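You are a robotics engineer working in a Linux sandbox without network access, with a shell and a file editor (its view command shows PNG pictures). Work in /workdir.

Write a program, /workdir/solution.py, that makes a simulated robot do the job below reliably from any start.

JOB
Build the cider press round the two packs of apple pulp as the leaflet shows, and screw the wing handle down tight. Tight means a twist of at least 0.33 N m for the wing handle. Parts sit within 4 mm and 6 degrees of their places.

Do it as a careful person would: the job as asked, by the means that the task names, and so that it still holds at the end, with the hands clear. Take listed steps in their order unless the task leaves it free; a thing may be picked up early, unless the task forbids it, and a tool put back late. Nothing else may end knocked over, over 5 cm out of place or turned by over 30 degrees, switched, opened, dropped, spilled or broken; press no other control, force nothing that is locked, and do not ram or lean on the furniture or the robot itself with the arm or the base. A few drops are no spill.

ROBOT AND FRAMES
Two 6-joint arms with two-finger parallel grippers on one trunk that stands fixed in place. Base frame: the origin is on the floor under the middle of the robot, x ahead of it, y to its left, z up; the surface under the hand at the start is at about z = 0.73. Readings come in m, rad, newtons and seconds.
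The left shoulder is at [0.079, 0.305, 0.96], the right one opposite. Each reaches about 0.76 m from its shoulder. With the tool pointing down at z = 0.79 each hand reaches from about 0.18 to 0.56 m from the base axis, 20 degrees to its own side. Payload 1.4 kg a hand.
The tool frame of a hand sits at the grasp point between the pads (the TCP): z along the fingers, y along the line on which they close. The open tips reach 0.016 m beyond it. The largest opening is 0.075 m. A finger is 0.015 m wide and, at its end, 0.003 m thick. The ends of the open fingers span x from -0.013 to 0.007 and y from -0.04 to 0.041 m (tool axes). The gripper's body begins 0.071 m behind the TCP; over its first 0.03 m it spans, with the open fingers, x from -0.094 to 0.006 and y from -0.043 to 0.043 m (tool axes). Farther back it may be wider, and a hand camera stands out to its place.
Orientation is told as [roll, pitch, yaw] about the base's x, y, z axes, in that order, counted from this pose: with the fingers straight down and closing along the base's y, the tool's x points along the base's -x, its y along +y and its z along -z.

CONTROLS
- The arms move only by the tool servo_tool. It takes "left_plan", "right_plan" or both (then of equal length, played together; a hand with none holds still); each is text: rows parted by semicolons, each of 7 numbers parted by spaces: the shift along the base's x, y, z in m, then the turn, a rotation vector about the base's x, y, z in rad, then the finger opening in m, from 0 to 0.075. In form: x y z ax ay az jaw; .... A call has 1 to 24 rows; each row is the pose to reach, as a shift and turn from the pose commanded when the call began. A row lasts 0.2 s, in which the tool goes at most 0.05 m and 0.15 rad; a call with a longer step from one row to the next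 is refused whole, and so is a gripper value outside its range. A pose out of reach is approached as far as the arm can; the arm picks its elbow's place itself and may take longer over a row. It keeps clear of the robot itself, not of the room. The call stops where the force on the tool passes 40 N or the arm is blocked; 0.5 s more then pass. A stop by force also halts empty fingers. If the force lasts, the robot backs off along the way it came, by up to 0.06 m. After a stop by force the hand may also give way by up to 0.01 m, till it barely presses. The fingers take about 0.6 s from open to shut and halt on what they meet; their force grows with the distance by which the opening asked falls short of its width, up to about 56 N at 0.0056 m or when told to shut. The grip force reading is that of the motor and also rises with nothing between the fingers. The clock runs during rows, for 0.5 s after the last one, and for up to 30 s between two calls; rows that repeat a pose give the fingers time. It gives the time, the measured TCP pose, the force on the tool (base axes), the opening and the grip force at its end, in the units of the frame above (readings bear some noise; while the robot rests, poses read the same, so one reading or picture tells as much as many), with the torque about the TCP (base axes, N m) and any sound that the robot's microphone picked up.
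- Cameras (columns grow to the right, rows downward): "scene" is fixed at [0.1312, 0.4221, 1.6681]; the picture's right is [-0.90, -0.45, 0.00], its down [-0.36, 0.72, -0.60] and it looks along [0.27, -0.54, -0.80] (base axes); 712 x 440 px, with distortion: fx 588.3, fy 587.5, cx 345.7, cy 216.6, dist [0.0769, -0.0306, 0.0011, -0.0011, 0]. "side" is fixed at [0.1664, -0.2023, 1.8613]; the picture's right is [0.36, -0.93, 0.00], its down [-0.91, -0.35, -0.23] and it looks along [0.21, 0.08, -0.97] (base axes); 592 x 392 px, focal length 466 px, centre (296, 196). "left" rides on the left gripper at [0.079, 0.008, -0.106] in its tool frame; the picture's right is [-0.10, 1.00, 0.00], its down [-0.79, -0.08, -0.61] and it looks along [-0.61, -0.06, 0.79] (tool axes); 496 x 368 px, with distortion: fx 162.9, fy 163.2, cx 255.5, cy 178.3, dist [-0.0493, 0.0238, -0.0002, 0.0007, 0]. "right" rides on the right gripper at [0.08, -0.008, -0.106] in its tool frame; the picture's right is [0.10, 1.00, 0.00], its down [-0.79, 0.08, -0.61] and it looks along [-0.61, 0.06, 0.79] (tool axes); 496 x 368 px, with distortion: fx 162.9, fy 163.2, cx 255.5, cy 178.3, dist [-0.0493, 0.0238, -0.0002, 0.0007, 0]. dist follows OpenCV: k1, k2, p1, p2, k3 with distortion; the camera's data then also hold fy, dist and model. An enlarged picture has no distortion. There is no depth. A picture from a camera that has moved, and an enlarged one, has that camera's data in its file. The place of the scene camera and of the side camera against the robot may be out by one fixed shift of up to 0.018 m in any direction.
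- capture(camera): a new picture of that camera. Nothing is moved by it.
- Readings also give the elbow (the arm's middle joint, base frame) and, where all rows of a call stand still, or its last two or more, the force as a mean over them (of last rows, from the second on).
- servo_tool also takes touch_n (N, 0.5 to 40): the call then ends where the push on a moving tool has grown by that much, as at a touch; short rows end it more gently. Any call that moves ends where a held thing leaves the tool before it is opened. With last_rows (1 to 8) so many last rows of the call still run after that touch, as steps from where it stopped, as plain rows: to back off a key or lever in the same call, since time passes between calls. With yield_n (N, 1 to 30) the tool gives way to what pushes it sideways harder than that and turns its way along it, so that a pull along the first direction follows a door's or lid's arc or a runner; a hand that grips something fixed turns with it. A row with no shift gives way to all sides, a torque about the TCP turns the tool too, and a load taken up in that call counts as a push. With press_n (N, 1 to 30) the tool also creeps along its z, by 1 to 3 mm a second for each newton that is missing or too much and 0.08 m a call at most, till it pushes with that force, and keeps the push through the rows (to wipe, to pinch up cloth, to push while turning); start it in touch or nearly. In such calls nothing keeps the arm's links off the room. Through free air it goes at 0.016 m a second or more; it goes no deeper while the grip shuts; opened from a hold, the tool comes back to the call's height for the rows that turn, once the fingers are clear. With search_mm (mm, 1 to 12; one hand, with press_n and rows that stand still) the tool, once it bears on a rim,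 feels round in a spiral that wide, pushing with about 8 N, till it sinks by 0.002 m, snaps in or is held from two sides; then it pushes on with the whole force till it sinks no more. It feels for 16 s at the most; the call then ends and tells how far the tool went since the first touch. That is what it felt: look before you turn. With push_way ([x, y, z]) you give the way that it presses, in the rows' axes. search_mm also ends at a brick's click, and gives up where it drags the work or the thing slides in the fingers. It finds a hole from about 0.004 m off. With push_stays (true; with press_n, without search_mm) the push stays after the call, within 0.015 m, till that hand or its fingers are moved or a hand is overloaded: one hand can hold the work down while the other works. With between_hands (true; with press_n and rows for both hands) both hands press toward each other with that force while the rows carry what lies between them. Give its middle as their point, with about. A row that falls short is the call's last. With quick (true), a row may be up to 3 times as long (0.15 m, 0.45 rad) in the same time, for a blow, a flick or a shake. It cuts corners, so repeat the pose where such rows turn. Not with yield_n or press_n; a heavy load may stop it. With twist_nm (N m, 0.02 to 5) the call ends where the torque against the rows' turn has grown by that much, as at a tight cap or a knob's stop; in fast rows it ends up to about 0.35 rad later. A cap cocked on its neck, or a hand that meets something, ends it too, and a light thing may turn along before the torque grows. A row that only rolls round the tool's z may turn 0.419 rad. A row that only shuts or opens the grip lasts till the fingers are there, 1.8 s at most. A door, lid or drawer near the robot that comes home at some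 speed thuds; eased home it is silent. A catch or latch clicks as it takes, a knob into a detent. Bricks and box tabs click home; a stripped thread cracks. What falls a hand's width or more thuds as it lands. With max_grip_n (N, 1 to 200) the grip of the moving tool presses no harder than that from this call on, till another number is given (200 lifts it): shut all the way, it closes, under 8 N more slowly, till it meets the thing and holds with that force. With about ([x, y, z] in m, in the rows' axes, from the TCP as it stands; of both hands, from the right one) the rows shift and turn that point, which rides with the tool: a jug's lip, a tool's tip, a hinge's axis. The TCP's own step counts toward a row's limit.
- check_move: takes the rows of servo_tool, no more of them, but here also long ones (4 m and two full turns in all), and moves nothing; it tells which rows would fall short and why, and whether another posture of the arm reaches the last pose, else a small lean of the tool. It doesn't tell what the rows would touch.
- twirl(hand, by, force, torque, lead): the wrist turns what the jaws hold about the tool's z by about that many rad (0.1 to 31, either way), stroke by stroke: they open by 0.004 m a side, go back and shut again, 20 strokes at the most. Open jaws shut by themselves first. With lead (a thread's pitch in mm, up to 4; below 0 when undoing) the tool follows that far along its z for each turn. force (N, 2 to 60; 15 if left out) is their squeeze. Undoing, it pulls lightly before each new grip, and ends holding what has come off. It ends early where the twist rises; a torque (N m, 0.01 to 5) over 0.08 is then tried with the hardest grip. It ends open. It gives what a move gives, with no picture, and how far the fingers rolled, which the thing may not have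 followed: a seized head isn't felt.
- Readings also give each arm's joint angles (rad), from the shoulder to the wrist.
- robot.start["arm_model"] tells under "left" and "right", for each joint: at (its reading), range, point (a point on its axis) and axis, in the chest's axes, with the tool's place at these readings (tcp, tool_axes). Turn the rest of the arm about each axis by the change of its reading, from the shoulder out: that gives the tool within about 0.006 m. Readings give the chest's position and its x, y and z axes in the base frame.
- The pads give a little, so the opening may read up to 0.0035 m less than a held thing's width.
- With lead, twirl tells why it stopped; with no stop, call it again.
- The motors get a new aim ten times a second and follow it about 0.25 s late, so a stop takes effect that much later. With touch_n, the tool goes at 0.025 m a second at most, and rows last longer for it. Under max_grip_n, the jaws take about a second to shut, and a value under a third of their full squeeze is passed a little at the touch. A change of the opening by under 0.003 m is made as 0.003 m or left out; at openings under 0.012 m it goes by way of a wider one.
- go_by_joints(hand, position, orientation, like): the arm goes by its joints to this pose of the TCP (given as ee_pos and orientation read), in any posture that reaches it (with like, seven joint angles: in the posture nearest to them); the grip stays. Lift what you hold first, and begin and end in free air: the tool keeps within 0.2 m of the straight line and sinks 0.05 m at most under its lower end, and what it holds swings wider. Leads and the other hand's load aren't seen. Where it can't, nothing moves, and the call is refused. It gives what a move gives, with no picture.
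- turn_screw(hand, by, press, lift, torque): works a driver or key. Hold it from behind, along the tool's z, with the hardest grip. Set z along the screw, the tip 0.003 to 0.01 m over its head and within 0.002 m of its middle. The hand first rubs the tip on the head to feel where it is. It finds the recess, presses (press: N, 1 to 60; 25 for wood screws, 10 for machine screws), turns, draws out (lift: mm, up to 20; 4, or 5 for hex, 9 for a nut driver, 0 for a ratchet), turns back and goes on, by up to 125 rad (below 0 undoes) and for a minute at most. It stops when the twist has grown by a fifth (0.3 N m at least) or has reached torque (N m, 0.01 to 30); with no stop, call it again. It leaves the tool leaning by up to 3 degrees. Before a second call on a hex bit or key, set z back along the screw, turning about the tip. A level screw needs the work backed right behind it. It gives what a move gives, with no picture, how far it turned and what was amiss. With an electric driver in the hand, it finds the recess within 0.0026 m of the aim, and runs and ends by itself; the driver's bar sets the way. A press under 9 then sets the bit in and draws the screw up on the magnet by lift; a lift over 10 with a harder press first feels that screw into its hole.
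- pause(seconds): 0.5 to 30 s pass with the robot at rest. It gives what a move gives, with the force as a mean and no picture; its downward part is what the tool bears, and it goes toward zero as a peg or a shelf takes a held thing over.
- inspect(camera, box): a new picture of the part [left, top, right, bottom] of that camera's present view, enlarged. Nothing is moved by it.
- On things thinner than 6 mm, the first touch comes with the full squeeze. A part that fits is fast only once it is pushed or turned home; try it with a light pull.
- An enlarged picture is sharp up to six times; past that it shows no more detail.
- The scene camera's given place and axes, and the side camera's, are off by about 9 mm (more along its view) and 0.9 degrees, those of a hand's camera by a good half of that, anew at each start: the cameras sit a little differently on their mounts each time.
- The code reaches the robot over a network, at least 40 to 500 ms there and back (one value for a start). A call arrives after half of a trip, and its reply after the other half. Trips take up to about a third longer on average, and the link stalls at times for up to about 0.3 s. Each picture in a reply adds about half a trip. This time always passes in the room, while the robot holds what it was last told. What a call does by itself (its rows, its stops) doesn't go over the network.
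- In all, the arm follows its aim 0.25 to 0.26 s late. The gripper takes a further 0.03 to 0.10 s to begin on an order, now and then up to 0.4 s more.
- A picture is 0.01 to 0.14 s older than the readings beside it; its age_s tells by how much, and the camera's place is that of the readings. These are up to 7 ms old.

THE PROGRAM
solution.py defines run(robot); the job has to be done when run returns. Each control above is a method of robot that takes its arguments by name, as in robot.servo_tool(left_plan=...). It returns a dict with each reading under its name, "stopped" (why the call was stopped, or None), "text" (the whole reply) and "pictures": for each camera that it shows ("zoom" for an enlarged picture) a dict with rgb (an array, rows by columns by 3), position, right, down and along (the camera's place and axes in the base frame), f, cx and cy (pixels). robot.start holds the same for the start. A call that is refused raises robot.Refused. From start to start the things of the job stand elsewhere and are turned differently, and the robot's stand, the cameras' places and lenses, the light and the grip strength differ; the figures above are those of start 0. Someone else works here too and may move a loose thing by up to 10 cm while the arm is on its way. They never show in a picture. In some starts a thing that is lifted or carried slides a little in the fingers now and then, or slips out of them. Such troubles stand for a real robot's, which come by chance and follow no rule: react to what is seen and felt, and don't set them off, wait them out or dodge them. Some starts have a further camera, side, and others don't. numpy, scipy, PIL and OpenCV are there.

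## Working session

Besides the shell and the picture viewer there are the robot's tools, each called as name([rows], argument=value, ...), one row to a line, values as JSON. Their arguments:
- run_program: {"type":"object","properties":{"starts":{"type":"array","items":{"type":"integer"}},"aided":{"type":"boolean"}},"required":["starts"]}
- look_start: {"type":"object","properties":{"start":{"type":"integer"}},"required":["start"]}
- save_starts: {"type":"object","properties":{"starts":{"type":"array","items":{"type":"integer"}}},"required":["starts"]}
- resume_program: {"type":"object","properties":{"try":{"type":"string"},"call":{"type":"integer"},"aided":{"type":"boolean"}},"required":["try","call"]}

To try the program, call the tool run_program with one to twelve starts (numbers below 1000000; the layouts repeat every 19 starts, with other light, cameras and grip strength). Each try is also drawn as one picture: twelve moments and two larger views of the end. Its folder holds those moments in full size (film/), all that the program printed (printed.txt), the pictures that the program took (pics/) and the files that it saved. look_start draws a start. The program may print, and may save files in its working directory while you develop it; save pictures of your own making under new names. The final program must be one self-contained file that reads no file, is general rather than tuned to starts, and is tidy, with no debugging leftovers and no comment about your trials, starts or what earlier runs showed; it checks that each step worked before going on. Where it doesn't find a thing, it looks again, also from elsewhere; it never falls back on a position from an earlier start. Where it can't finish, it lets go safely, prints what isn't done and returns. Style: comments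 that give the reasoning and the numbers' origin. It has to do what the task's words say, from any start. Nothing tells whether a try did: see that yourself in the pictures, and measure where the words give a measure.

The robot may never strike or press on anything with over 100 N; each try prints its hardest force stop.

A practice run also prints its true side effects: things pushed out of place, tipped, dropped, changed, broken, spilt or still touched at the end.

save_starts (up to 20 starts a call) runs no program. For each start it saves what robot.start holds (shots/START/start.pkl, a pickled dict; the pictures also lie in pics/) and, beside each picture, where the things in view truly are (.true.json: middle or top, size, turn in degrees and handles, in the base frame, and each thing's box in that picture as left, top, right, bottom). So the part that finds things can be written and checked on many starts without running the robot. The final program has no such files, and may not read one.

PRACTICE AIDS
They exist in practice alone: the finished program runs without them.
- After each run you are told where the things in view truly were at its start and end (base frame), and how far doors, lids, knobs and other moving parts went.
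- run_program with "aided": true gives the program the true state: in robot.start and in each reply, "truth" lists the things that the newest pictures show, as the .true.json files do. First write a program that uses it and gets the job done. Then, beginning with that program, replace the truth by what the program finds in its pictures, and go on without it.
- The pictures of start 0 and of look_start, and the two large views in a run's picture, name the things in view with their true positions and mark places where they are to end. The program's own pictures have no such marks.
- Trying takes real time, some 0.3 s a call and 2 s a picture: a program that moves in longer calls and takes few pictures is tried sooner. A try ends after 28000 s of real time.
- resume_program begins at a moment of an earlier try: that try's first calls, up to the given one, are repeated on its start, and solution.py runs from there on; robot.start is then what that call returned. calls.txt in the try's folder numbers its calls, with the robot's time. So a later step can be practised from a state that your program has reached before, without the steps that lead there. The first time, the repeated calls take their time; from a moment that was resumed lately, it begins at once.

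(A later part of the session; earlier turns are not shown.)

```bash
cd /workdir && cat src/g_arm.py src/h_sight.py
```

```text
# ---------------------------------------------------------------------- arms
class Trouble(Exception):
    """A step did not go as planned."""


def room(bodies, obstacles, cap=0.012):
    """For each pose of the moving bodies, the least gap to the obstacles, up to `cap`."""
    boxes = np.array([apply(T, shape.corners) for shape, T in obstacles])
    lows, highs = boxes.min(1), boxes.max(1)
    gaps = np.full(len(bodies[0][1]), cap)
    for shape, poses in bodies:
        extra = MARGINS.get(shape, 0.0)
        box = apply(poses, shape.corners)
        near = ((box.min(1)[:, None] < highs + cap + extra) & (box.max(1)[:, None] > lows - cap - extra)).all(2)
        for k in np.nonzero(near.any(0))[0]:
            rows = np.nonzero(near[:, k] & (gaps > 0))[0]
            if len(rows):
                gaps[rows] = np.minimum(gaps[rows], clearance(shape, poses[rows], *obstacles[k], cap + extra) - extra)
    return gaps


class Arm:
    """One arm: where its tool truly is, and moves to true poses.

    The true joint angles are the read ones plus fixed offsets (the task gives 2
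    to 6 degrees at the tool) plus a sag in proportion to the weight's lever about
    each joint; the swivel, which no weight bears on, lags by its backlash instead.
    The whole arm also stands a little shifted and tilted. What is left
    is play, a twist of the tool that fades as it moves. The read angles in turn
    trail the aim as springs do, and by their friction.
    """

    PLAY = spread6(0.9, 0.17)
    GIVE = 1 / np.array([80, 80, 80, 11, 10, 10])    # rad per N m, from how far the joints trail under a known weight
    FRICTION = np.array([2, 5.5, 3.3, 2.5, 3.1, 2.4]) / 1000    # rad, half of what a joint's lag changes by as it turns back
    HAND_WEIGHT, HAND_CENTRE, BACKLASH = 9.0, np.array([-0.028, 0, -0.1]), 0.002

    def __init__(self, robot, belief, hand):
        self.robot, self.belief, self.hand = robot, belief, hand
        # Offsets, sags, play and stand; means and spreads are from fitting this model to pictures of the pan.
        self.errors = np.r_[np.zeros(6), self.BACKLASH, 0.03, 0.01, 0.05, 0.11, 0.1, np.zeros(12)]
        offsets, sags = [0.012, 0.015, 0.015, 0.065, 0.04, 0.04], [0.0006, 0.015, 0.025, 0.04, 0.04, 0.07]
        self.trim, self.swivel = np.zeros(6), 0.0
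        self.slot = belief.enrol(self, np.r_[offsets, sags, self.PLAY, spread6(4, [0.3, 0.7, 0.05])])
        self.foot = pose(None, [SWIVEL_X, SIDE[hand] * SWIVEL_Y, SHOULDER_Z])
        self.reading = self.held = None
        self.load = 0.0, np.zeros(3)    # the weight that the tool bears, and its centre
        self.read(robot.start)
        self.aim, self.jaw = self.reading, 0.075
        # At the start the TCP is only millimetres off its reading, so the shift all but cancels the offsets there.
        mix = np.eye(24)
        mix[18:21, :6] = -(adjoint(pose(None, -self.T[:3, 3])) @ joint_twists(hand, self.q))[:3]
        belief.cov[self.slot, self.slot] = mix @ belief.cov[self.slot, self.slot] @ mix.T

    def read(self, reply, aims=()):
        self.posture = list(reply[self.hand + "_joint angles"])
        self.angles = joints_of(self.hand, self.posture)
        turn = Rotation.from_euler("xyz", reply[self.hand + "_orientation"]).as_matrix()
        # The pose and the joint angles are read with separate noise, so their mean is better than either.
        reading = blend(pose(turn @ TOOL_DOWN, reply[self.hand + "_ee_pos"]), fk(self.hand, self.angles), 0.4)
        self.opening = reply[self.hand + "_finger_gap"]
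        self.force, self.torque = (np.array(reply[self.hand + key]) for key in ("_wrist_force", "_wrist_torque"))
        if self.reading is not None:
            shift, turn = gap(self.reading, reading)
            keep = math.exp(-norm(shift) / 0.08 - norm(turn) / 0.4 - 0.06 * (norm(shift) > 0.00025))
            play, cov = slice(self.slot.start + 12, self.slot.start + 18), self.belief.cov
            self.errors[12:18] *= keep
            cov[play] *= keep
            cov[:, play] *= keep
            cov[play, play] += np.diag(self.PLAY ** 2) * (1 - keep ** 2)
        self.reading = reading
        self.swing(ik(self.hand, np.array([*aims, reading]))[0][:, 0])
        self.levers = self.levers_at(self.angles)
        self.residue = inv(fk(self.hand, self.angles)) @ reading
        self.correct(0)

    def swing(self, angles):
        """Follow the swivel's outer side through the motor's angles; it only moves once the backlash is taken up."""
        for angle in [*angles[np.abs(angles - angles[-1]) > 0.015], angles[-1]]:
            self.swivel = np.clip(self.swivel, angle - self.BACKLASH, angle + self.BACKLASH)
        self.slack = (self.swivel - angles[-1]) / self.BACKLASH

    def torques(self, q, force, point, twist=np.zeros(3)):
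        """The joint torques with which `point` (tool frame) exerts a force and a twist (base axes)."""
        return joint_twists(self.hand, q).T @ np.r_[force, np.cross(apply(fk(self.hand, q), point), force) + twist]

    def levers_at(self, q):
        weight, centre = self.load
        levers = self.torques(q, -UP, self.HAND_CENTRE) + self.torques(q, -UP * weight / self.HAND_WEIGHT, centre)
        return np.r_[self.slack, levers[1:]]

    def correct(self, errors):
        self.errors = self.errors + errors
        self.q = self.angles + self.errors[:6] + self.errors[6:12] * self.levers
        self.stand = nudged(self.foot, self.errors[18:]) @ inv(self.foot)
        self.T = nudged(self.tool_at(self.q) @ self.residue, self.errors[12:18])

    def jacobian(self):
        J, twists = np.zeros((6, len(self.belief.cov))), adjoint(self.stand) @ joint_twists(self.hand, self.q)
        J[:, self.slot] = np.c_[twists, twists * self.levers, adjoint(self.T), adjoint(self.stand @ self.foot)]
        return J

    def tool_at(self, q):
        return self.stand @ fk(self.hand, q)

    def solve(self, T):
        """The true joint angles for true tool poses, and their reserve."""
        return ik(self.hand, inv(self.stand) @ T, self.q - self.angles)

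    def bodies(self, q=None, opening=None, tool=None):
        """Shapes and poses of the fingers, palm, camera and limbs, now or at other joint angles."""
        frames = self.stand @ links(self.hand, self.q if q is None else q)
        if tool is None:
            tool = self.T if q is None else frames[..., 6, :, :]
        return (hand_bodies(tool, self.opening if opening is None else opening)
                + [(shape, frames[..., joint, :, :]) for joint, shape in LIMBS])

    def room(self, q, opening, obstacles, cap, load=None):
        """For each posture, the least gap to the obstacles and to the arm's own root; `load` is a shape and its grip."""
        bodies = self.bodies(q, np.broadcast_to(opening, len(q)))
        carried = [(load[0], bodies[2][1] @ load[1])] if load else []
        gaps = room(bodies + carried, obstacles, cap)
        for shape, poses in bodies[:4] + carried:
            for own in ((SHOULDER, self.stand @ links(self.hand, q)[:, 0]), bodies[4]):
                gaps = np.minimum(gaps, clearance(shape, poses, *own, cap))
        return gaps

    def command(self, q):
        """The joint aims that, but for friction, hold the load at the true angles q."""
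        read = q - self.errors[:6] - self.errors[6:12] * self.levers_at(q - (self.q - self.angles))
        return read + self.GIVE * self.torques(q, UP * self.load[0], self.load[1])

    def aim_for(self, T, force=np.zeros(3), point=np.zeros(3), twist=np.zeros(3)):
        """The aim that has the tool at the true pose T, pushing with `force` at `point` and twisting."""
        q = self.solve(T)[0]
        return fk(self.hand, self.command(q) + self.trim + self.GIVE * self.torques(q, force, point, twist))

    def retrim(self):
        """In free air, put down to friction whatever the tool now trails its aim."""
        self.trim = np.clip(ik(self.hand, self.aim)[0] - self.command(self.solve(self.T)[0]), -0.04, 0.04)

    def stale_trim(self):
        """The share of the trim that the last move's friction left, and that goes once the joints turn again."""
        return 0.65 * np.clip(self.trim, -2 * self.FRICTION, 2 * self.FRICTION)

    def run(self, aims):
        """Command a row for each of `aims`; returns why it stopped, or None."""
        for k in range(0, len(aims), 24):
            rows = [np.r_[np.concatenate(gap(self.aim, T)), self.jaw] for T in aims[k:k + 24]]
            plan = "; ".join(" ".join(f"{value:.5f}" for value in row) for row in rows)
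            reply = self.robot.servo_tool(**{self.hand + "_plan": plan})
            self.read(reply, [] if reply["stopped"] else aims[k:k + 24])
            stopped = reply["stopped"] or ("out of reach" if f"{self.hand} hand out of reach" in reply["text"] else None)
            if stopped:
                self.anchor()
                return stopped
            self.aim = aims[k:k + 24][-1]
        return None

    def anchor(self):
        """Command the pose that the tool has: rows count from the commanded pose, which a stop leaves unknown."""
        self.aim, self.trim = self.reading, np.zeros(6)
        turn = Rotation.from_matrix(self.aim[:3, :3] @ TOOL_DOWN.T).as_euler("xyz")
        with contextlib.suppress(self.robot.Refused):
            self.read(self.robot.go_by_joints(hand=self.hand, position=self.aim[:3, 3].tolist(),
                                              orientation=turn.tolist(), like=self.posture))

    def paced(self, aims, pace):
        """Rows from the present aim through `aims`, of at most `pace` m and 4 rad a metre of it, easing in and out."""
        aims = [self.aim, *aims]
        steps = [max(norm(d) / pace, norm(w) / min(0.14, 4 * pace + 0.02), 1e-6)
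                 for d, w in map(gap, aims, aims[1:])]
        marks = np.r_[0, np.cumsum(steps)]
        n = math.ceil(marks[-1] + (1.0 if marks[-1] > 1 else 0))
        speed = np.ones(n)
        speed[[0, -1]] = 0.5 if n > 2 else 1
        rows = []
        for mark in np.cumsum(speed) / speed.sum() * marks[-1]:
            k = min(np.searchsorted(marks, mark) - 1, len(steps) - 1)
            rows.append(blend(aims[k], aims[k + 1], (mark - marks[k]) / steps[k]))
        return rows

    def move(self, aims, pace):
        # The wrist still creeps for some tenths of a second, which would spoil the next picture.
        stopped = self.run(self.paced(aims, pace) + [aims[-1]] * 2)
        if stopped:
            raise Trouble(f"the {self.hand} arm was stopped: {stopped}")

    def follow(self, path, haste):
        """Go through true joint angles in free air; the less the haste, the less it cuts corners."""
        self.trim = np.zeros(6)
        self.move([fk(self.hand, self.command(q)) for q in path], haste * (0.03 if self.held else 0.042))

    def line(self, T, pace=0.015):
        """Go straight to the true pose T."""
        shift, turn = gap(self.T, T)
        n, steps = 1 + int(norm(shift) / 0.03 + norm(turn) / 0.2), self.solve(T)[0] - self.q
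        # A joint that turns lags the way it now goes.
        self.trim += (1 - np.exp(-np.abs(steps) / 0.01)) * (self.FRICTION * np.sign(steps) - self.stale_trim())
        self.move([self.aim_for(blend(self.T, T, (k + 1) / n)) for k in range(n)], pace)

    def settle(self, T, within=0.0012, point=np.zeros(3), tries=4):
        """Go straight to T in free air, and on till `point` (tool frame) is `within` of its place."""
        for _ in range(tries):
            self.retrim()
            if norm(apply(self.T, point) - apply(T, point)) < within and norm(gap(self.T, T)[1]) < 8 * within:
                break
            self.line(T)
        if norm(apply(self.T, point) - apply(T, point)) > 0.005:
            raise Trouble(f"something holds the {self.hand} hand back")

    def fingers(self, opening):
        self.jaw = min(0.075, max(0.0, opening))
        self.run([self.aim] * 2)

    def release(self):
        """Count the hand as empty."""
        if self.held:
            self.held.attach(None)
        self.held, self.load = None, (0.0, np.zeros(3))


# --------------------------------------------------------------------- sight
class Camera(Frame):
    """A camera, fixed or on an arm. The task gives 9 mm and 0.9 degrees for the former, half for the latter."""

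    def __init__(self, belief, name, picture, arm=None):
        self.name, self.lens = name, View(picture)
        if arm:
            super().__init__(belief, arm, inv(arm.reading) @ self.lens.given, spread6(4, 0.6))
        else:
            super().__init__(belief, None, self.lens.given, spread6([10, 10, 14], 0.9))

    def box_round(self, pts):
        """The part of the picture that holds the points, enlarged six times at the most; None if out of view."""
        pts = apply(inv(self.T), pts)
        px = self.lens.project(pts[pts[:, 2] > 0.02])
        size = np.array([self.lens.width, self.lens.height], float)
        if not self.lens.inside(px).any():
            return None
        low, high = np.clip(px.min(0), 0, size), np.clip(px.max(0), 0, size)
        half = size / 2 * min(1, max(1 / 6, 1.12 * ((high - low) / size).max()))
        middle = np.clip((low + high) / 2, half, size - half)
        return [int(round(v)) for v in np.r_[middle - half, middle + half]]


class Shot(Frame):
    """A picture with the place that its camera had, which later findings still refine."""

    def __init__(self, camera, picture, robot_then):
        super().__init__(camera.belief, camera, np.eye(4), np.zeros(6))
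        self.attach(None)
        self.name, self.view, self.robot_then = camera.name, View(picture), robot_then


def softened(info, X, middle):
    """What is left of a fit's information, as a factor. Lens and model leave about 0.1 mm and 0.05 degrees however
    many edges agree; and a size that is out by half a percent puts the thing that much farther off or nearer."""
    ray = np.r_[middle - inv(X)[:3, 3], np.zeros(3)]
    return np.linalg.inv(np.eye(6) + info @ (np.diag(spread6(0.1, 0.05) ** 2) + 0.005 ** 2 * np.outer(ray, ray)))


class Outline:
    """The edge samples of a shape at pose X (camera frame) that neither it nor `screens` hide."""

    def __init__(self, lens, shape, X, screens=(), most=500):
        self.lens = lens
        points, tangents, stretch, sharp = shape.outline(inv(X)[:3, 3])
        pick = np.linspace(0, len(points) - 1, min(len(points), 2 * most)).astype(int)
        self.points, self.tangents = points[pick], tangents[pick]
        ends = apply(X, sharp[pick])
        ranges = np.linalg.norm(ends, axis=1)
        px, _, length = self.place(X)
        keep = lens.inside(px) & (ends[:, 2] > 0.02) & (length * ranges > 0.25 * lens.focal[0])
        for k, (screen, T) in enumerate([(shape, X), *screens]):
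            if keep.any():
                rays = (ends[keep] / ranges[keep, None]) @ T[:3, :3]
                keep[keep] = screen.depth(inv(T)[:3, 3], rays, 0.0006) > ranges[keep] - (0.003 if k else 0.0012)
        self.points, self.tangents = self.points[keep], self.tangents[keep]
        self.count = int(keep.sum())
        self.scale = lens.focal[0] / np.maximum(ends[keep, 2], 0.02)
        _, index, members = np.unique(stretch[pick][keep], return_inverse=True, return_counts=True)
        # A stretch of edge counts as one measurement, and a short one as less.
        self.share = 1 / np.maximum(members[index], 4)

    def place(self, X):
        """Pixels and normals of the samples at pose X, and how many pixels a metre along the edge makes."""
        px = self.lens.project(apply(X, self.points))
        along = (self.lens.project(apply(X, self.points + 1e-4 * self.tangents)) - px) / 1e-4
        length = np.linalg.norm(along, axis=1) + 1e-9
        return px, along[:, ::-1] * [-1, 1] / length[:, None], length

    def motion(self, X):
        """How the pixels move with a twist of the shape: [sample, 2, 6]."""
        px = self.lens.project(apply(X, self.points))
        moved = np.array([nudged(X, 1e-6 * twist) for twist in np.eye(6)])
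        return np.moveaxis(self.lens.project(apply(moved, self.points)) - px, 0, 2) / 1e-6

    def error(self, rough):
        """Spread (px) of a stretch about the model, for a shape that is true to `rough` m."""
        return np.hypot(0.45, rough * self.scale)

    def promise(self, X, rough):
        """The information on the pose that a picture is likely to give, if half of the edges show."""
        J = np.einsum("nij,ni->nj", self.motion(X), self.place(X)[1])
        info = J.T @ (J * (0.5 * self.share / self.error(rough) ** 2)[:, None])
        return softened(info, X, self.points.mean(0)) @ info


class Fit:
    """The pose of an outline that suits a picture best, from a start and held by a prior at X0."""

    def __init__(self, view, outline, X0, prior, rough, start, gates):
        firmness, error = np.linalg.inv(prior), outline.error(rough)
        X = nudged(X0, start)
        for gate in (*gates, 0, 0):
            gate = np.hypot(gate, np.hypot(0.9, error))
            px, normals, _ = outline.place(X)
            offsets, strengths = view.edges_near(px, normals, int(2.5 * gate.max() + 1))
            strengths = strengths * np.exp(-0.5 * (offsets / gate[:, None]) ** 2)
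            best = np.arange(outline.count), strengths.argmax(1)
            miss, match = offsets[best], strengths[best]
            J = np.einsum("nij,ni->nj", outline.motion(X), normals)
            weights = match * outline.share / (gate ** 2 - 0.9 ** 2)
            self.pose, self.info, self.pull = X, J.T @ (J * weights[:, None]), J.T @ (weights * miss)
            away = twist_of(inv(X0) @ X)
            X = nudged(X, np.linalg.solve(self.info + firmness, self.pull - firmness @ away))
        soften = softened(self.info, X, outline.points.mean(0))
        self.info, self.pull, self.stretches = soften @ self.info, soften @ self.pull, outline.share.sum()
        self.quality = float(match @ outline.share / self.stretches)
        self.surprise = float(away @ firmness @ away)
        self.merit = 3 * self.quality * min(self.stretches, 40) - self.surprise / 2


def match(view, outline, X0, prior, rough):
    """Fit an outline to a picture; where the prior leaves it more than a few pixels, try many starts."""
    px, normals, _ = outline.place(X0)
    motion = outline.motion(X0)
    across = np.einsum("nij,ni->nj", motion, normals)
    reach = math.sqrt(np.einsum("ni,ij,nj->n", across, prior, across).mean())
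    fits = [Fit(view, outline, X0, prior, rough, np.zeros(6), [min(reach, 5), min(reach / 2, 2)])]
    if reach > 2:
        rng = np.random.default_rng(1)
        root = np.linalg.cholesky(prior)
        few = rng.permutation(outline.count)[:160]
        draws = 1.3 * rng.normal(size=(int(min(4000, 300 * reach)), 6))
        blur = min(8, 2 + int(reach / 4))
        while True:
            moved = px[few] + np.einsum("nij,hj->hni", motion[few] @ root, draws)
            scores = view.edge_score(moved, normals[few], blur).mean(1) - 0.002 * (draws ** 2).sum(1)
            draws = draws[np.argsort(-scores)[:25]]
            if blur <= 1:
                break
            draws = np.vstack([draws, np.repeat(draws, 30, 0) + rng.normal(size=(750, 6)) * min(0.5, blur / reach)])
            blur = int(blur / 1.5)
        tried = [np.zeros(6)]
        for twist in draws @ root.T:
            if len(tried) < 5 and all(np.abs(across @ (twist - other)).mean() > 1.5 for other in tried):
                tried.append(twist)
                fits.append(Fit(view, outline, X0, prior, rough, twist, [3, 2, 1]))
    return max(fits, key=lambda fit: fit.merit)
```

```bash
cd /workdir && cat src/i_cell.py src/j_route.py
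```

```text
# ------------------------------------------------------------- the workplace
class Thing(Frame):
    def __init__(self, belief, kind, parent, local, spread):
        super().__init__(belief, parent, local, spread)
        self.kind, self.fitted = kind, False

    @property
    def shape(self):
        return self.kind.shape

    @property
    def name(self):
        return self.kind.name

    @property
    def middle(self):
        return apply(self.T, self.shape.middle)


class Cell:
    """The robot, its cameras and the things before it, as far as they are known."""

    def __init__(self, robot):
        self.robot, self.belief, self.kinds = robot, Belief(), part_kinds()
        self.arms = {hand: Arm(robot, self.belief, hand) for hand in SIDE}
        self.cameras = {name: Camera(self.belief, name, picture, self.arms.get(name))
                        for name, picture in robot.start["pictures"].items()}
        self.things, self.pan = [], None
        # The table, and the plate and post of the robot's own stand.
        self.fixtures = [(box_shape(0.17, 1.2, -1.2, 1.2, 0.6, TABLE_Z, step=0.5), np.eye(4)),
                         (box_shape(-0.2, 0.168, -0.428, 0.428, 0.8, 0.883, step=0.02), np.eye(4)),
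                         (box_shape(-0.17, -0.07, -0.05, 0.05, 0.875, 1.7, step=0.03), np.eye(4))]

    def add(self, kind, parent, local, spread):
        self.things.append(Thing(self.belief, self.kinds[kind], parent, local, spread))
        return self.things[-1]

    def forget(self, thing):
        self.things.remove(thing)
        self.belief.retire(thing)

    def other(self, arm):
        return next(a for a in self.arms.values() if a is not arm)

    def boards(self):
        return [t for t in self.things if t.name in ("board", "rack", "full rack")]

    def front(self):
        """The table begins at about this x: 50 to 70 mm before the boards."""
        return min((apply(t.T, t.shape.corners)[:, 0].min() for t in self.boards()), default=0.24) - 0.06

    def screens(self, camera, but=None):
        """All that may hide something from a camera or in a shot, in its frame."""
        bodies = [(t.shape, t.T) for t in self.things if t is not but and not isinstance(t.parent, Arm)]
        bodies += camera.robot_then if isinstance(camera, Shot) else self.robot_before(camera)
        to_camera = inv(camera.T)
        return [(shape, to_camera @ T) for shape, T, *owner in bodies + self.fixtures[1:3] if owner != [but]]

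    def robot_before(self, camera):
        """The arms and what they hold, but for the camera's own housing."""
        bodies = [(arm.held.shape, arm.held.T, arm.held) for arm in self.arms.values() if arm.held]
        for arm in self.arms.values():
            bodies += [body for body in arm.bodies() if not (arm is camera.parent and body[0] is STALK)]
        return bodies

    def hidden(self, camera, pts):
        """Which of the points the arms hide from a camera, or hid in a shot."""
        rays = pts - camera.T[:3, 3]
        ranges = np.linalg.norm(rays, axis=1)
        bodies = camera.robot_then if isinstance(camera, Shot) else self.robot_before(camera)
        depths = [shape.depth(apply(inv(T), camera.T[:3, 3]), rays / ranges[:, None] @ T[:3, :3]) for shape, T, *_ in bodies]
        return np.min(depths, 0) < ranges

    def shoot(self, camera, pts=None):
        """Take a picture, enlarged round the points if there are any; None if they are out of view."""
        if pts is None:
            reply = self.robot.capture(camera=camera.name)
        elif box := camera.box_round(pts):
            reply = self.robot.inspect(camera=camera.name, box=box)
        else:
            return None
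        return Shot(camera, next(iter(reply["pictures"].values())), self.robot_before(camera))

    def try_fit(self, shot, thing):
        """Fit a thing to a shot; None if too little of it would be in view."""
        X, screens = inv(shot.T) @ thing.T, self.screens(shot, thing)
        outline = Outline(shot.view, thing.shape, X, screens)
        if outline.share.sum() < 3:
            return None
        prior = self.belief.spread(thing, shot) + np.diag(spread6(0.3, 0.1) ** 2)
        fit = match(shot.view, outline, X, prior, thing.kind.rough)
        if np.abs(apply(fit.pose, thing.shape.corners) - apply(X, thing.shape.corners)).max() > 0.006:
            # So far from where it was expected, other edges of it are in view.
            outline = Outline(shot.view, thing.shape, fit.pose, screens)
            if outline.share.sum() >= 3:
                fit = Fit(shot.view, outline, X, prior, thing.kind.rough, twist_of(inv(X) @ fit.pose), [3, 2, 1])
        fit.good = fit.quality > (0.5 if thing.name == "pan" else 0.4) and fit.surprise < 40
        return fit

    def track(self, shot, thing):
        """Fit a thing to a shot, and take the result in if it is good."""
        fit = self.try_fit(shot, thing)
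        if fit and fit.good:
            self.belief.fuse(thing, shot, fit.pose, fit.info, fit.pull)
        return fit

    def reconcile(self, thing, shots):
        """Track a thing in all the shots, beginning with the one whose fit the others bear out best; returns the fits."""
        def fits(order):
            return [fit for shot in order if (fit := self.track(shot, thing))]

        def merit(order):
            with self.belief.trial():
                return sum(fit.merit for fit in fits(order))

        return fits(max((shots[k:] + shots[:k] for k in range(len(shots))), key=merit, default=[]))

    @contextlib.contextmanager
    def all_views(self, pts, marks):
        """Shots of the points from every camera, each with the `marks` tracked in it."""
        shots = [shot for camera in self.cameras.values() if (shot := self.shoot(camera, pts))]
        for shot, mark in itertools.product(shots, marks):
            self.track(shot, mark)
        yield shots
        for shot in shots:
            self.belief.retire(shot)

    def choose_turn(self, thing, shots, turns):
        """Turn a thing about its z by the one of `turns` (degrees) in which it suits the shots best."""
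        def merit(T):
            thing.local = T
            return sum(fit.merit for shot in shots if (fit := self.try_fit(shot, thing)))

        thing.local = max([thing.local @ pose(rz(a * DEG)) for a in turns], key=merit)

    def look(self, camera, things, pts=None):
        """Take a picture round `pts` (or round the things) and track the things in turn."""
        shot = self.shoot(camera, np.vstack([apply(t.T, t.shape.points) for t in things]) if pts is None else pts)
        if shot is None:
            return {}
        fits = {thing: self.track(shot, thing) for thing in things}
        self.belief.retire(shot)
        return {thing: fit for thing, fit in fits.items() if fit}

    def measure(self, thing, base, point, enough):
        """Look from the cameras that tell most, till `point` of a thing is known against `base` to `enough` (m).

        Returns the fits of the thing.
        """
        near = apply(base.T, base.shape.points) if isinstance(base, Thing) else np.zeros((0, 3))
        near = near[np.linalg.norm(near - apply(thing.T, point), axis=1) < 0.07]
        pts = np.vstack([apply(thing.T, thing.shape.points), near])
        things = [t for t in (base, thing) if isinstance(t, Thing)]
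        cameras, fits = list(self.cameras.values()), []

        def doubt(cov):
            H = adjoint(pose(None, -point)) @ self.belief.relation(thing, base)
            spread = H @ cov @ H.T
            return math.sqrt(np.trace(spread[:3, :3]) + 0.025 ** 2 * np.trace(spread[3:, 3:]))

        def promise(camera):
            box, cov = camera.box_round(pts), self.belief.cov
            for t in things if box else ():
                X = inv(camera.T) @ t.T
                outline = Outline(camera.lens.enlarged(box), t.shape, X, self.screens(camera, t), 150)
                if outline.share.sum() >= 3:
                    H, info = self.belief.relation(t, camera), outline.promise(X, t.kind.rough)
                    PH = cov @ H.T
                    cov = cov - PH @ np.linalg.solve(np.eye(6) + info @ H @ PH, info) @ PH.T
            return doubt(cov)

        while cameras and len(fits) < 3:
            now, outlook = doubt(self.belief.cov), [promise(camera) for camera in cameras]
            # A fit to the wrong edges may pass as good, but hardly twice, and never as very good.
            sure = sum(1 + (fit.quality > 0.55) for fit in fits if fit.good) >= 2
            if sure and (now < enough or min(outlook) > 0.88 * now):
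                break
            fit = self.look(cameras.pop(int(np.argmin(outlook))), things, pts).get(thing)
            fits += [fit] if fit else []
        return fits

    def find_fingers(self, arm):
        """A hand's camera sits some millimetres off its given place: measure that on the fingers."""
        camera, jaws = self.cameras[arm.hand], finger_shape([1, -1], arm.opening)
        shot = self.shoot(camera, apply(arm.T, jaws.edges[jaws.edges[:, 14] < 2, :3]))
        self.belief.retire(shot)
        X = inv(camera.T) @ arm.T
        prior = self.belief.spread(arm, camera) + np.diag(spread6(0.3, 0.1) ** 2)
        fit = match(shot.view, Outline(shot.view, jaws, X), X, prior, 0.0004)
        if fit.quality > 0.45:
            self.belief.fuse(arm, camera, fit.pose, fit.info, fit.pull)
        return fit.quality > 0.45

    def obstacles(self, arm=None, skip=()):
        """What `arm` must keep clear of; with no arm, all that stays where it is."""
        bodies = [(t.shape, t.T) for t in self.things if t not in skip and not isinstance(t.parent, Arm)]
        if arm:
            other = self.other(arm)
            bodies += other.bodies() + ([(other.held.shape, other.held.T)] if other.held else [])
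        return bodies + self.fixtures
# ------------------------------------------------------------ moving the arms
LEVERS = np.array([0.5, 0.5, 0.4, 0.28, 0.22, 0.14])    # how far the hand moves, at most, for a rad of each joint


def route(cell, arm, goal, margin=0.014):
    """A path of joint angles to `goal` that keeps `margin` from everything, or what its ends allow; None if none is found.

    It is the shortest way over a roadmap whose legs are only checked when they are wanted.
    """
    obstacles, rng = cell.obstacles(arm), np.random.default_rng(2)

    def gaps(q):
        return arm.room(q, arm.opening, obstacles, margin + 0.001, arm.held and (arm.held.shape, arm.held.local))

    def length(i, j):
        return norm((nodes[i] - nodes[j]) * LEVERS)

    def clear(i, j):
        s = np.linspace(0, 1, 2 + int(length(i, j) / 0.008))
        need = np.full(len(s), margin)
        for end, k, away in ((0, i, s), (1, j, 1 - s)):
            if k == end:
                # The gap has to grow from what it is at the ends, and the faster while things seem to overlap.
                least, way = end_gaps[end] - 0.0015, away * length(i, j)
                need = np.minimum(need, np.maximum(least + 4 * margin * way, np.minimum(0, least + 0.25 * way)))
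        q = nodes[i] + np.outer(s, nodes[j] - nodes[i])
        return all((gaps(q[k::3]) >= need[k::3]).all() for k in range(min(3, len(s))))

    nodes = [arm.q, goal]
    end_gaps, checked = gaps(np.array(nodes)), {}
    lifted = np.array([shifted(arm.tool_at(q), shift) for q in nodes for shift in
                       [(-back, 0, up) for up in (0.02, 0.05, 0.085, 0.125) for back in (0, 0.04)]])
    q, reserve = arm.solve(lifted)
    nodes += list(q[reserve > 0.02])
    for scatter in (0.0, 0.15, 0.3, 0.5, 0.5):
        if scatter:
            pairs = np.array(nodes)[rng.integers(len(nodes), size=(2, 60))]
            q = pairs[0] + rng.random((60, 1)) * (pairs[1] - pairs[0]) + scatter * rng.normal(size=(60, 6))
            q = q[arm.solve(arm.tool_at(q))[1] > 0.1]
            q = q[np.abs(arm.solve(arm.tool_at(q))[0] - q).max(1) < 1e-6]
            nodes += list(q[gaps(q) >= margin][:20]) if len(q) else []
        for _ in range(80):
            queue, reached, path = [(0.0, [0])], set(), None
            while queue and path is None:
                cost, way = heapq.heappop(queue)
                if way[-1] == 1:
                    path = way
                elif way[-1] not in reached:
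                    reached.add(way[-1])
                    for k in set(range(len(nodes))) - reached:
                        if checked.get((way[-1], k), True):
                            heapq.heappush(queue, (cost + length(way[-1], k) + 0.01, way + [k]))
            if path is None:
                break
            for leg in zip(path, path[1:]):
                if leg not in checked:
                    checked[leg] = clear(*leg)
                if not checked[leg]:
                    break
            else:
                return [nodes[i] + s * (nodes[j] - nodes[i]) for i, j in zip(path, path[1:])
                        for s in np.linspace(0, 1, 2 + int(length(i, j) / 0.02))[1:]]
    return None


def travel(cell, arm, T):
    """Take the tool to the pose T, round whatever is in the way."""
    q, reserve = arm.solve(T)
    for margin in (0.014, 0.008, 0.004) if reserve > 0 else ():
        if path := route(cell, arm, q, margin):
            return arm.follow(path, margin / 0.014)
    raise Trouble(f"no free way for the {arm.hand} arm")


def good_postures(arm, merit):
    """Joint angles with the hand well over the table, best first by merit(q, frames); drawn at random and refined."""
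    rng = np.random.default_rng(3)
    low, high = np.array([-1.3, -1.0, -1.0, -2.0, -1.15, -1.8]), np.array([1.3, 1.4, 1.2, -0.2, 1.15, 1.8])
    q, kept, merits = rng.uniform(low, high, (20000, 6)), np.zeros((0, 6)), np.zeros(0)
    for scatter in (0.2, 0.1, 0):
        frames = arm.stand @ links(arm.hand, q)
        back, reserve = arm.solve(frames[:, 6])
        up = (frames[:, 6, 2, 3] > TABLE_Z + 0.13) & (frames[:, 6, 0, 3] > 0.1)
        up &= (reserve > 0.12) & (np.abs(back - q).max(1) < 1e-6)
        kept, merits = np.vstack([kept, q[up]]), np.r_[merits, merit(q[up], frames[up])]
        best = np.argsort(-merits)[:1500]
        kept, merits = kept[best], merits[best]
        q = np.clip(np.repeat(kept[:150], 20, 0) + scatter * rng.normal(size=(3000, 6)), low, high)
    return kept


def take_posture(cell, arm, postures, shun=()):
    """Go to the first of the postures that has room, also from the bodies in `shun`, and a way to it."""
    margins = itertools.chain((0.014, 0.014, 0.008), itertools.repeat(0.004, 12))
    for batch in np.array_split(postures, 30):
        roomy = arm.room(batch, 0.075, cell.obstacles(arm) + list(shun), 0.035) >= 0.035
        for q, margin in zip(batch[roomy][:2], margins):
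            if path := route(cell, arm, q, margin):
                return arm.follow(path, margin / 0.014)
    raise Trouble(f"no free place for the {arm.hand} arm")


def sight(camera, frames, pts):
    """For each posture, how finely a hand's camera sees level ground at the points (0: not at all), and its places."""
    eyes = frames[:, 6] @ camera.local
    rays = pts - eyes[:, None, :3, 3]
    in_tool, ranges = rays @ frames[:, 6, :3, :3], np.linalg.norm(rays, axis=2)
    # As the camera sees them, the fingers begin 30 degrees off the tool's z.
    free = camera.lens.inside(camera.lens.project(rays @ eyes[:, :3, :3]), 8) & (-in_tool[..., 0] < 0.55 * in_tool[..., 2])
    steep = np.maximum(-rays[..., 2] / ranges, 0)
    near = max(0.18, 0.6 * norm(np.ptp(pts, axis=0)))
    return free * np.sqrt(steep * near / np.maximum(ranges, near)), eyes[:, :3, 3]


def shadow(cell, frames, pts):
    """For each posture, the share of the fixed cameras' rays to the points that the arm cuts."""
    joints = frames[..., :3, 3][:, [1, 2, 3, 5, 6]]
    knots = np.concatenate([joints, (joints[:, 1:] + joints[:, :-1]) / 2], 1)
    cut = []
    for eye in [camera.T[:3, 3] for camera in cell.cameras.values() if camera.parent is None]:
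        rays = (pts - eye) / np.linalg.norm(pts - eye, axis=1, keepdims=True)
        aside = ((knots - eye) ** 2).sum(2)[..., None] - ((knots - eye) @ rays.T) ** 2
        cut.append((aside.min(1) < 0.08 ** 2).mean(1))
    return np.mean(cut, 0)


def vantage(cell, arm, pts, before):
    """Take a hand's camera to where it sees the points well, in another way than in the postures `before`."""
    def merit(q, frames):
        seen, eyes = sight(cell.cameras[arm.hand], frames, pts)
        merits = seen.mean(1) * (seen > 0).mean(1)
        for old in [arm.q] + before[-6:]:
            eye = (arm.tool_at(old) @ cell.cameras[arm.hand].local)[:3, 3]
            merits *= 1 - np.exp(-((eyes - eye) ** 2).sum(1) / 0.16 ** 2 - ((q - old) ** 2).sum(1) / 3.0 ** 2)
        return merits

    take_posture(cell, arm, good_postures(arm, merit))
    before.append(arm.q)


def park(cell, arm, pts, shun=()):
    """Get an arm out of the way of the work at the points and of the fixed cameras, with its own camera on them."""
    middle = pts.mean(0)

    def merit(q, frames):
        hand = frames[:, 5:, :3, 3]
        away = np.linalg.norm((hand - middle)[..., :2], axis=2).min(1)
        aside = (SIDE[arm.hand] * (hand[..., 1] - middle[1])).min(1)
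        near = np.maximum(0.3 - away, 0) + np.maximum(0.25 - aside, 0)
        return sight(cell.cameras[arm.hand], frames, pts)[0].mean(1) - 2 * shadow(cell, frames, pts) - 10 * near

    take_posture(cell, arm, good_postures(arm, merit), shun)
```

```bash
cd /workdir && cat src/k_find.py
```

```text
# ------------------------------------------------------------ finding things
def level_grid(low, high, step):
    """Points [row, column, 2] of a level plane; rows run along x and columns along y."""
    return np.stack(np.meshgrid(*(np.arange(a, b, step) for a, b in zip(low, high)), indexing="ij"), -1)


def patch(middle, half_x, half_y, height):
    """Points all through a box that stands on `middle`."""
    steps = np.linspace(-1, 1, 4)
    return np.array(list(itertools.product(half_x * steps, half_y * steps, (0, height)))) + middle


def laid_flat(shot, image, grid, z):
    """What `image` (of the shot's size) shows at each point of a level plane, and where that is in view."""
    pts = apply(inv(shot.T), np.dstack([grid, np.full(grid.shape[:2], z)]))
    px = shot.view.project(pts)
    seen = shot.view.inside(px) & (pts[..., 2] > 0.05)
    return cv2.remap(image, px.astype(np.float32), None, cv2.INTER_LINEAR, borderMode=cv2.BORDER_REPLICATE), seen


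def redness(rgb):
    """1 for the red paint, 0 for oak and all else."""
    c = rgb.astype(np.float32)
    return np.clip(((c[..., 0] - c[..., 1:].max(-1)) / (c[..., 0] + 20) - 0.42) / 0.12, 0, 1)


def red_at(shot, pts):
    column, row = np.round(shot.view.project(apply(inv(shot.T), pts))).astype(int).T
    return redness(shot.view.rgb[np.clip(row, 0, shot.view.height - 1), np.clip(column, 0, shot.view.width - 1)]).mean()


def near(shots, T):
    """The shots that have the place T in view, the finest first."""
    places = {shot: apply(inv(shot.T), T[:3, 3]) for shot in shots}
    shots = [shot for shot, p in places.items() if p[2] > 0.02 and shot.view.inside(shot.view.project(p), -40)]
    return sorted(shots, key=lambda shot: norm(places[shot]) / shot.view.focal[0])


def resting(shape, up):
    """The pose of a shape on level ground at the origin, with its own direction `up` pointing up."""
    up = unit(up)
    R = rot(unit(np.cross(up, UP) + [1e-9, 0, 0]) * math.acos(up[2]))
    pts = shape.points @ R.T
    return pose(R, -np.r_[(R @ shape.middle)[:2], pts[:, 2].min()])


class Relief:
    """The level edges on which several shots agree, layer by layer over a piece of the table.

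    An edge that lies in a layer falls on the same line from every camera; all others are scattered.
    """

    STEP, LAYER = 0.0025, 0.003

    def __init__(self, cell, shots, low, high):
        self.shots, self.grid, self.layers = shots, level_grid(low, high, self.STEP), {}
        self.images = []
        for shot in shots:
            view = shot.view
            px = level_grid((4, 4), (view.height, view.width), 8)[..., ::-1]
            hidden = cell.hidden(shot, apply(shot.T, 1.5 * view.rays(px))).reshape(px.shape[:2])
            free = cv2.resize(cv2.erode(np.float32(~hidden), None), (view.width, view.height))
            self.images.append(np.dstack([view.colour, free]))

    def layer(self, k):
        if k not in self.layers:
            total, count = 0, 1.0
            for shot, image in zip(self.shots, self.images):
                flat, seen = laid_flat(shot, image, self.grid, TABLE_Z + k * self.LAYER)
                seen = np.float32(seen) * flat[..., 3]
                total, count = total + edge_field(flat[..., :3].copy()) * seen[..., None], count + seen
            self.layers[k] = cv2.split(cv2.GaussianBlur(total / count[..., None], (0, 0), 0.7))
        return self.layers[k]

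    def search(self, shape, rests, span, count, front):
        """Scores and poses of the best `count` places beyond x = `front` for a shape in any of `rests`, turned by up to `span`."""
        best, poses = np.full(self.grid.shape[:2], -1, np.float32), []
        which = np.zeros(best.shape, int)
        for rest in rests:
            eye = apply(inv(rest), [0, 0, 50])
            points, tangents, _, sharp = shape.outline(eye)
            ranges = np.linalg.norm(sharp - eye, axis=1)
            shown = shape.depth(eye, (sharp - eye) / ranges[:, None], 0.0006) > ranges - 0.0012
            points, tangents = apply(rest, points), tangents @ rest[:3, :3].T
            pick = np.nonzero(shown & (np.abs(tangents[:, 2]) < 0.6))[0]
            pick = pick[np.linspace(0, len(pick) - 1, min(len(pick), 90)).astype(int)]
            points, angles = points[pick], np.arctan2(tangents[pick, 1], tangents[pick, 0])
            layers = [self.layer(round((z - TABLE_Z) / self.LAYER)) for z in points[:, 2]]
            for yaw in np.linspace(0, span, math.ceil(span * np.linalg.norm(points[:, :2], axis=1).max() / 0.005), False):
                score = np.zeros_like(best)
                for (i, j), angle, layer in zip(np.round(points @ rz(-yaw)[:, :2] / self.STEP).astype(int), angles, layers):
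                    here = np.s_[max(-i, 0):len(best) - max(i, 0), max(-j, 0):best.shape[1] - max(j, 0)]
                    there = np.s_[max(i, 0):len(best) - max(-i, 0), max(j, 0):best.shape[1] - max(-j, 0)]
                    score[here] += math.cos(2 * (angle + yaw)) * layer[0][there] - math.sin(2 * (angle + yaw)) * layer[1][there]
                score /= len(points)
                which[score > best] = len(poses)
                best = np.maximum(best, score)
                poses.append(pose(rz(yaw)) @ rest)
        best[self.grid[..., 0] < front] = -1
        found = []
        for _ in range(count):
            at = np.unravel_index(best.argmax(), best.shape)
            found.append((float(best[at]), shifted(poses[which[at]], [*self.grid[at], 0])))
            best[np.linalg.norm(self.grid - self.grid[at], axis=2) < 0.012] = -1
        return found


# How each kind may lie: its direction that points up, and the turn (degrees) after which it looks the same.
# A part that was set down on a board's edge leans by about 20 degrees, or has fallen over.
RESTS = {"board": [(UP, 180)], "full rack": [(UP, 360)], "hoop": [(UP, 180)],
         "plate": [(UP, 360), ((1, 0, 0), 360), ((0.5, 0, -1), 360)],
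         "block": [(UP, 180), ((0, 1, 0), 180)], "stave": [(UP, 180), ((1, 0, 0), 180)],
         "collar": [(UP, 1), ((0.4, 0, 1), 360)],
         "pack": [(UP, 360), ((1, 0, 0), 180), ((-1, 0, 0), 180)],
         "wing": [(UP, 180), ((0.4, 0, 1), 360), ((0, 0.3, 1), 360), (-UP, 180)] + [((1, y, 0), 360) for y in (-0.2, 0, 0.2)]}
LOOKALIKES = {"hoop": range(12, 180, 12), "pack": [90]}    # turns that only a close fit tells apart
PLACES = level_grid((0.15, -0.7), (0.95, 0.7), 0.005)
WING_CORE = [[0, -0.035, 0.022], [0, -0.012, 0.02], [0, 0.012, 0.02], [0, 0.035, 0.022]]
GROUNDS = ["full rack", "board"]
PARTS = ["pack", "pack", "hoop", "plate", "plate", "block", "collar", "wing"]


def allowance(thing, shots):
    """What to add to a candidate's score, for its kind and the way it lies."""
    up = thing.T[2, 2]
    if thing.name == "wing":
        return 0.3 * np.mean([red_at(shot, apply(thing.T, WING_CORE)) for shot in near(shots, thing.T)[:4]]) - 0.15 - 0.08 * (up < -0.5)
    # Standing staves hide each other, any two long edges pass for a lying one, and packs are lumpy.
    return {"full rack": 0.08, "stave": 0.14 if up > 0.5 else -0.08, "pack": 0.04}.get(thing.name, 0)


class Scout:
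    """Finds the pan and the parts, and finds them again when they have been moved."""

    def __init__(self, cell):
        self.cell = cell
        self.before = {arm: [] for arm in cell.arms.values()}

    def red_disc(self, shot):
        """For each point of PLACES, how much a shot shows a red disc of the pan's size there."""
        r = np.linalg.norm(level_grid((-0.17, -0.17), (0.171, 0.171), 0.005), axis=2)
        disc, ring = r < 0.095, (r > 0.135) & (r < 0.17)
        red, seen = laid_flat(shot, redness(shot.view.rgb), PLACES, TABLE_Z + 0.04)
        return cv2.filter2D(red * seen, -1, np.float32(disc / disc.sum() - ring / ring.sum()))

    def bearing(self, shot, pan):
        """Take in the direction in which a shot shows the red disc, which is true to about 8 mm; returns if it did."""
        score = self.red_disc(shot) * (np.linalg.norm(PLACES - pan.T[:2, 3], axis=2) < 0.12)
        if score.max() > 0.55:
            peak = np.r_[PLACES.reshape(-1, 2)[score.argmax()], TABLE_Z]
            ray = unit(peak - shot.T[:3, 3]) @ pan.T[:3, :3]
            info = block_diag(np.eye(3) - np.outer(ray, ray), np.zeros((3, 3))) / 0.008 ** 2
            self.cell.belief.fuse(pan, shot, inv(shot.T) @ pose(pan.T[:3, :3], peak), info)
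        self.cell.belief.retire(shot)
        return score.max() > 0.55

    def find_pan(self):
        """The pan is the red disc on which the cameras agree; its spout and rib tell its turn."""
        cell = self.cell
        shots = [cell.shoot(camera) for camera in cell.cameras.values()]
        spot = PLACES.reshape(-1, 2)[cv2.GaussianBlur(sum(map(self.red_disc, shots)), (0, 0), 4).argmax()]
        pan = cell.add("pan", None, pose(None, [*spot, TABLE_Z]), spread6([40, 40, 0.5], [0.05, 0.05, 6]))
        cameras = [cell.cameras[shot.name] for shot in shots if self.bearing(shot, pan)]
        shots = [cell.shoot(camera, 1.15 * pan.shape.points + pan.T[:3, 3]) for camera in cameras]
        # The slots repeat every 45 degrees.
        for turns in ((-15, 0, 15), range(0, 360, 45)):
            cell.choose_turn(pan, shots, turns)
        fits = [cell.track(shot, pan) for shot in shots]
        for shot in shots:
            cell.belief.retire(shot)
        if any(fit and fit.good for fit in fits):
            cell.pan = pan
        else:
            cell.forget(pan)
        return cell.pan is not None

    def set_out(self):
        """Calibrate arms and cameras, and find the pan, the boards and all the parts."""
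        cell = self.cell
        # Till the things are known, the hands keep over the height of the tallest: first the spindle, then the staves.
        cell.fixtures.append((box_shape(0.25, 1.0, -0.9, 0.9, TABLE_Z, TABLE_Z + 0.21, step=0.1), np.eye(4)))
        middle = patch([0.5, 0, TABLE_Z], 0.12, 0.25, 0.05)
        for arm in cell.arms.values():
            park(cell, arm, middle)
            cell.find_fingers(arm)
        tries = 0
        while not self.find_pan():
            if (tries := tries + 1) > 2:
                raise Trouble("the pan is not to be seen")
            for arm in cell.arms.values():
                vantage(cell, arm, middle, self.before[arm])
        cell.fixtures[-1] = box_shape(0.25, 1.0, -0.9, 0.9, TABLE_Z, TABLE_Z + 0.125, step=0.1), np.eye(4)
        place = pose(None, cell.pan.T[:3, 3] + [0.15, 0, 0])
        leaflet = cell.add("leaflet", None, place, spread6([20, 20, 1], [0.2, 1.5, 4]))
        for camera in cell.cameras.values():
            if camera.parent is None:
                cell.look(camera, [leaflet])
        rack = next(t for t in self.find(GROUNDS + PARTS) if t.name == "full rack")
        del cell.fixtures[-1]
        # The staves are easier to find together; each is looked at before it is taken.
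        rack.kind = cell.kinds["rack"]
        for place in RACK_PLACES:
            cell.add("stave", rack, pose(None, place), spread6([0.8, 2, 0.3], [0.5, 1, 1.5])).attach(None)

    def views(self, arm, pts, count):
        """Shots of the points from new places of a hand's camera, and from the fixed cameras while nothing hides them."""
        cell, shots, own = self.cell, [], self.cell.cameras[arm.hand]
        fixed = [camera for camera in cell.cameras.values() if camera.parent is None]
        for k in range(count + 1):
            if k < count:
                vantage(cell, arm, pts, self.before[arm])
                # The pan is a mark for where the camera is.
                if all(fit.good for fit in cell.look(own, [cell.pan]).values()):
                    shots.append(cell.shoot(own, pts))
            elif fixed:
                park(cell, arm, pts)
            for camera in list(fixed):
                if k == count or cell.hidden(camera, pts).mean() < 0.04:
                    shots.append(cell.shoot(camera, pts))
                    fixed.remove(camera)
        return [shot for shot in shots if shot]

    def survey(self):
        """Shots of the table on both sides of the pan."""
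        cell, shots, middle = self.cell, [], self.cell.pan.T[:3, 3]
        for hand, arm in cell.arms.items():
            camera, pts = cell.cameras[hand], patch(middle, 0.15, 0.15, 0.15)
            # Two postures round the pan calibrate the arm roughly; at first its camera may be out by 0.1 rad.
            for _ in range(2):
                vantage(cell, arm, pts, self.before[arm])
                if len(self.before[arm]) == 1:
                    self.bearing(cell.shoot(camera), cell.pan)
                cell.look(camera, [cell.pan])
            side = patch(middle + [-0.04, 0.32 * SIDE[hand], 0], 0.22, 0.19, 0.08)
            shots += self.views(arm, side, 4)
            park(cell, arm, pts)
        return shots

    def find(self, wanted, spot=None):
        """Find things of the wanted kinds, round `spot` or anywhere, looking from ever new places; returns them."""
        cell, shots, found, wanted, visited = self.cell, [], [], list(wanted), []
        low, high = (None, None) if spot is None else (spot[:2] - 0.2, spot[:2] + 0.2)
        for attempt, enough in enumerate((0.72, 0.72, 0.7, 0.68, 0.66, 0.64)):
            if spot is None:
                low, high = (0.15, cell.pan.T[1, 3] - 0.6), cell.pan.T[:2, 3] + [0.25, 0.65]
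                shots += self.survey()
            else:
                arm, half = cell.arms["left" if spot[1] > 0 else "right"], 0.08 if attempt else 0.15
                shots += self.views(arm, patch([*spot[:2], TABLE_Z], half, half, 0.1), 2)
                visited.append(spot)
            doubts = []
            for group in ([name for name in wanted if (name in GROUNDS) == first] for first in (True, False)):
                if group:
                    things, spots = self.identify(shots, group, low, high, enough)
                    found, doubts = found + things, doubts + spots
                    for thing in things:
                        wanted.remove(thing.name)
            if not wanted:
                break
            fresh = [p for p in doubts if all(norm(p - old) > 0.04 for old in visited)]
            spot = fresh[0] if fresh and attempt != 2 else None
        for shot in shots:
            cell.belief.retire(shot)
        if wanted:
            raise Trouble("not to be seen: " + ", ".join(wanted))
        return found

    def examine(self, name, T, shots):
        """Add a thing at about the pose T and fit it to the shots; returns it and how well its edges show."""
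        cell = self.cell
        thing = cell.add(name, None, T, np.zeros(6))
        lean = 0.1 if name in GROUNDS else 0.25 / thing.shape.radius
        thing.loosen(spread6([3, 3, min(3, 5 * lean)], [lean, lean, 5]), pose(None, apply(T, thing.shape.middle)))
        fits = [fit for shot in near(shots, T) if (fit := cell.track(shot, thing))]
        return thing, sum(fit.quality * fit.stretches for fit in fits) / (10 + sum(fit.stretches for fit in fits))

    def overlaps(self, name, T, depth):
        """Whether a thing at T would lie in the pan, or reach into a thing that is known."""
        shape = self.cell.kinds[name].shape
        return norm((apply(T, shape.middle) - self.cell.pan.T[:3, 3])[:2]) < 0.12 or any(clearance(shape, T, t.shape, t.T, 0.001)[0] < -depth
                   or (t.name == name and norm(apply(T, shape.middle) - apply(t.T, shape.middle)) < 0.4 * shape.radius)
                   for t in self.cell.things)

    def identify(self, shots, wanted, low, high, enough):
        """Add those of the `wanted` kinds that the shots show between two corners with a score of `enough`.

        The right kind in the right place scores 0.7 to 1, wood grain and shadows under 0.65. Each
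        thing found sharpens what is known of the cameras, so the search is repeated for the rest.
        Returns the things, and the places of the best candidates that fell short.
        """
        cell, relief, tries, found, doubts = self.cell, Relief(self.cell, shots, low, high), [], [], []
        for name in dict.fromkeys(wanted):
            shape, count, hits = cell.kinds[name].shape, wanted.count(name), []
            for up, span in RESTS[name]:
                rests = [shifted(resting(shape, up), [0, 0, TABLE_Z + z]) for z in (0, BOARD)[:2 - (name in GROUNDS)]]
                best = relief.search(shape, rests, span * DEG, count + 25, cell.front())
                best = list(itertools.islice((hit for hit in best if not self.overlaps(name, hit[1], 0.011)), count + 3))
                hits += best + [(score, turned(T, a * DEG * UP, apply(T, shape.middle)))
                                for score, T in best[:count] for a in LOOKALIKES.get(name, ())]
            for score, T in hits:
                with cell.belief.trial():
                    thing, quality = self.examine(name, T, shots)
                    tries.append((score + quality + allowance(thing, shots), name, thing.T))
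                    cell.things.remove(thing)
        wanted = list(wanted)
        for score, name, T in sorted(tries, key=lambda one: -one[0]):
            if name in wanted and not self.overlaps(name, T, 0.006):
                if score >= enough:
                    found.append(self.examine(name, T, shots)[0])
                    wanted.remove(name)
                else:
                    doubts.append(apply(T, cell.kinds[name].shape.middle))
        if found and wanted:
            more, doubts = self.identify(shots, wanted, low, high, enough)
            found += more
        return found, doubts
```

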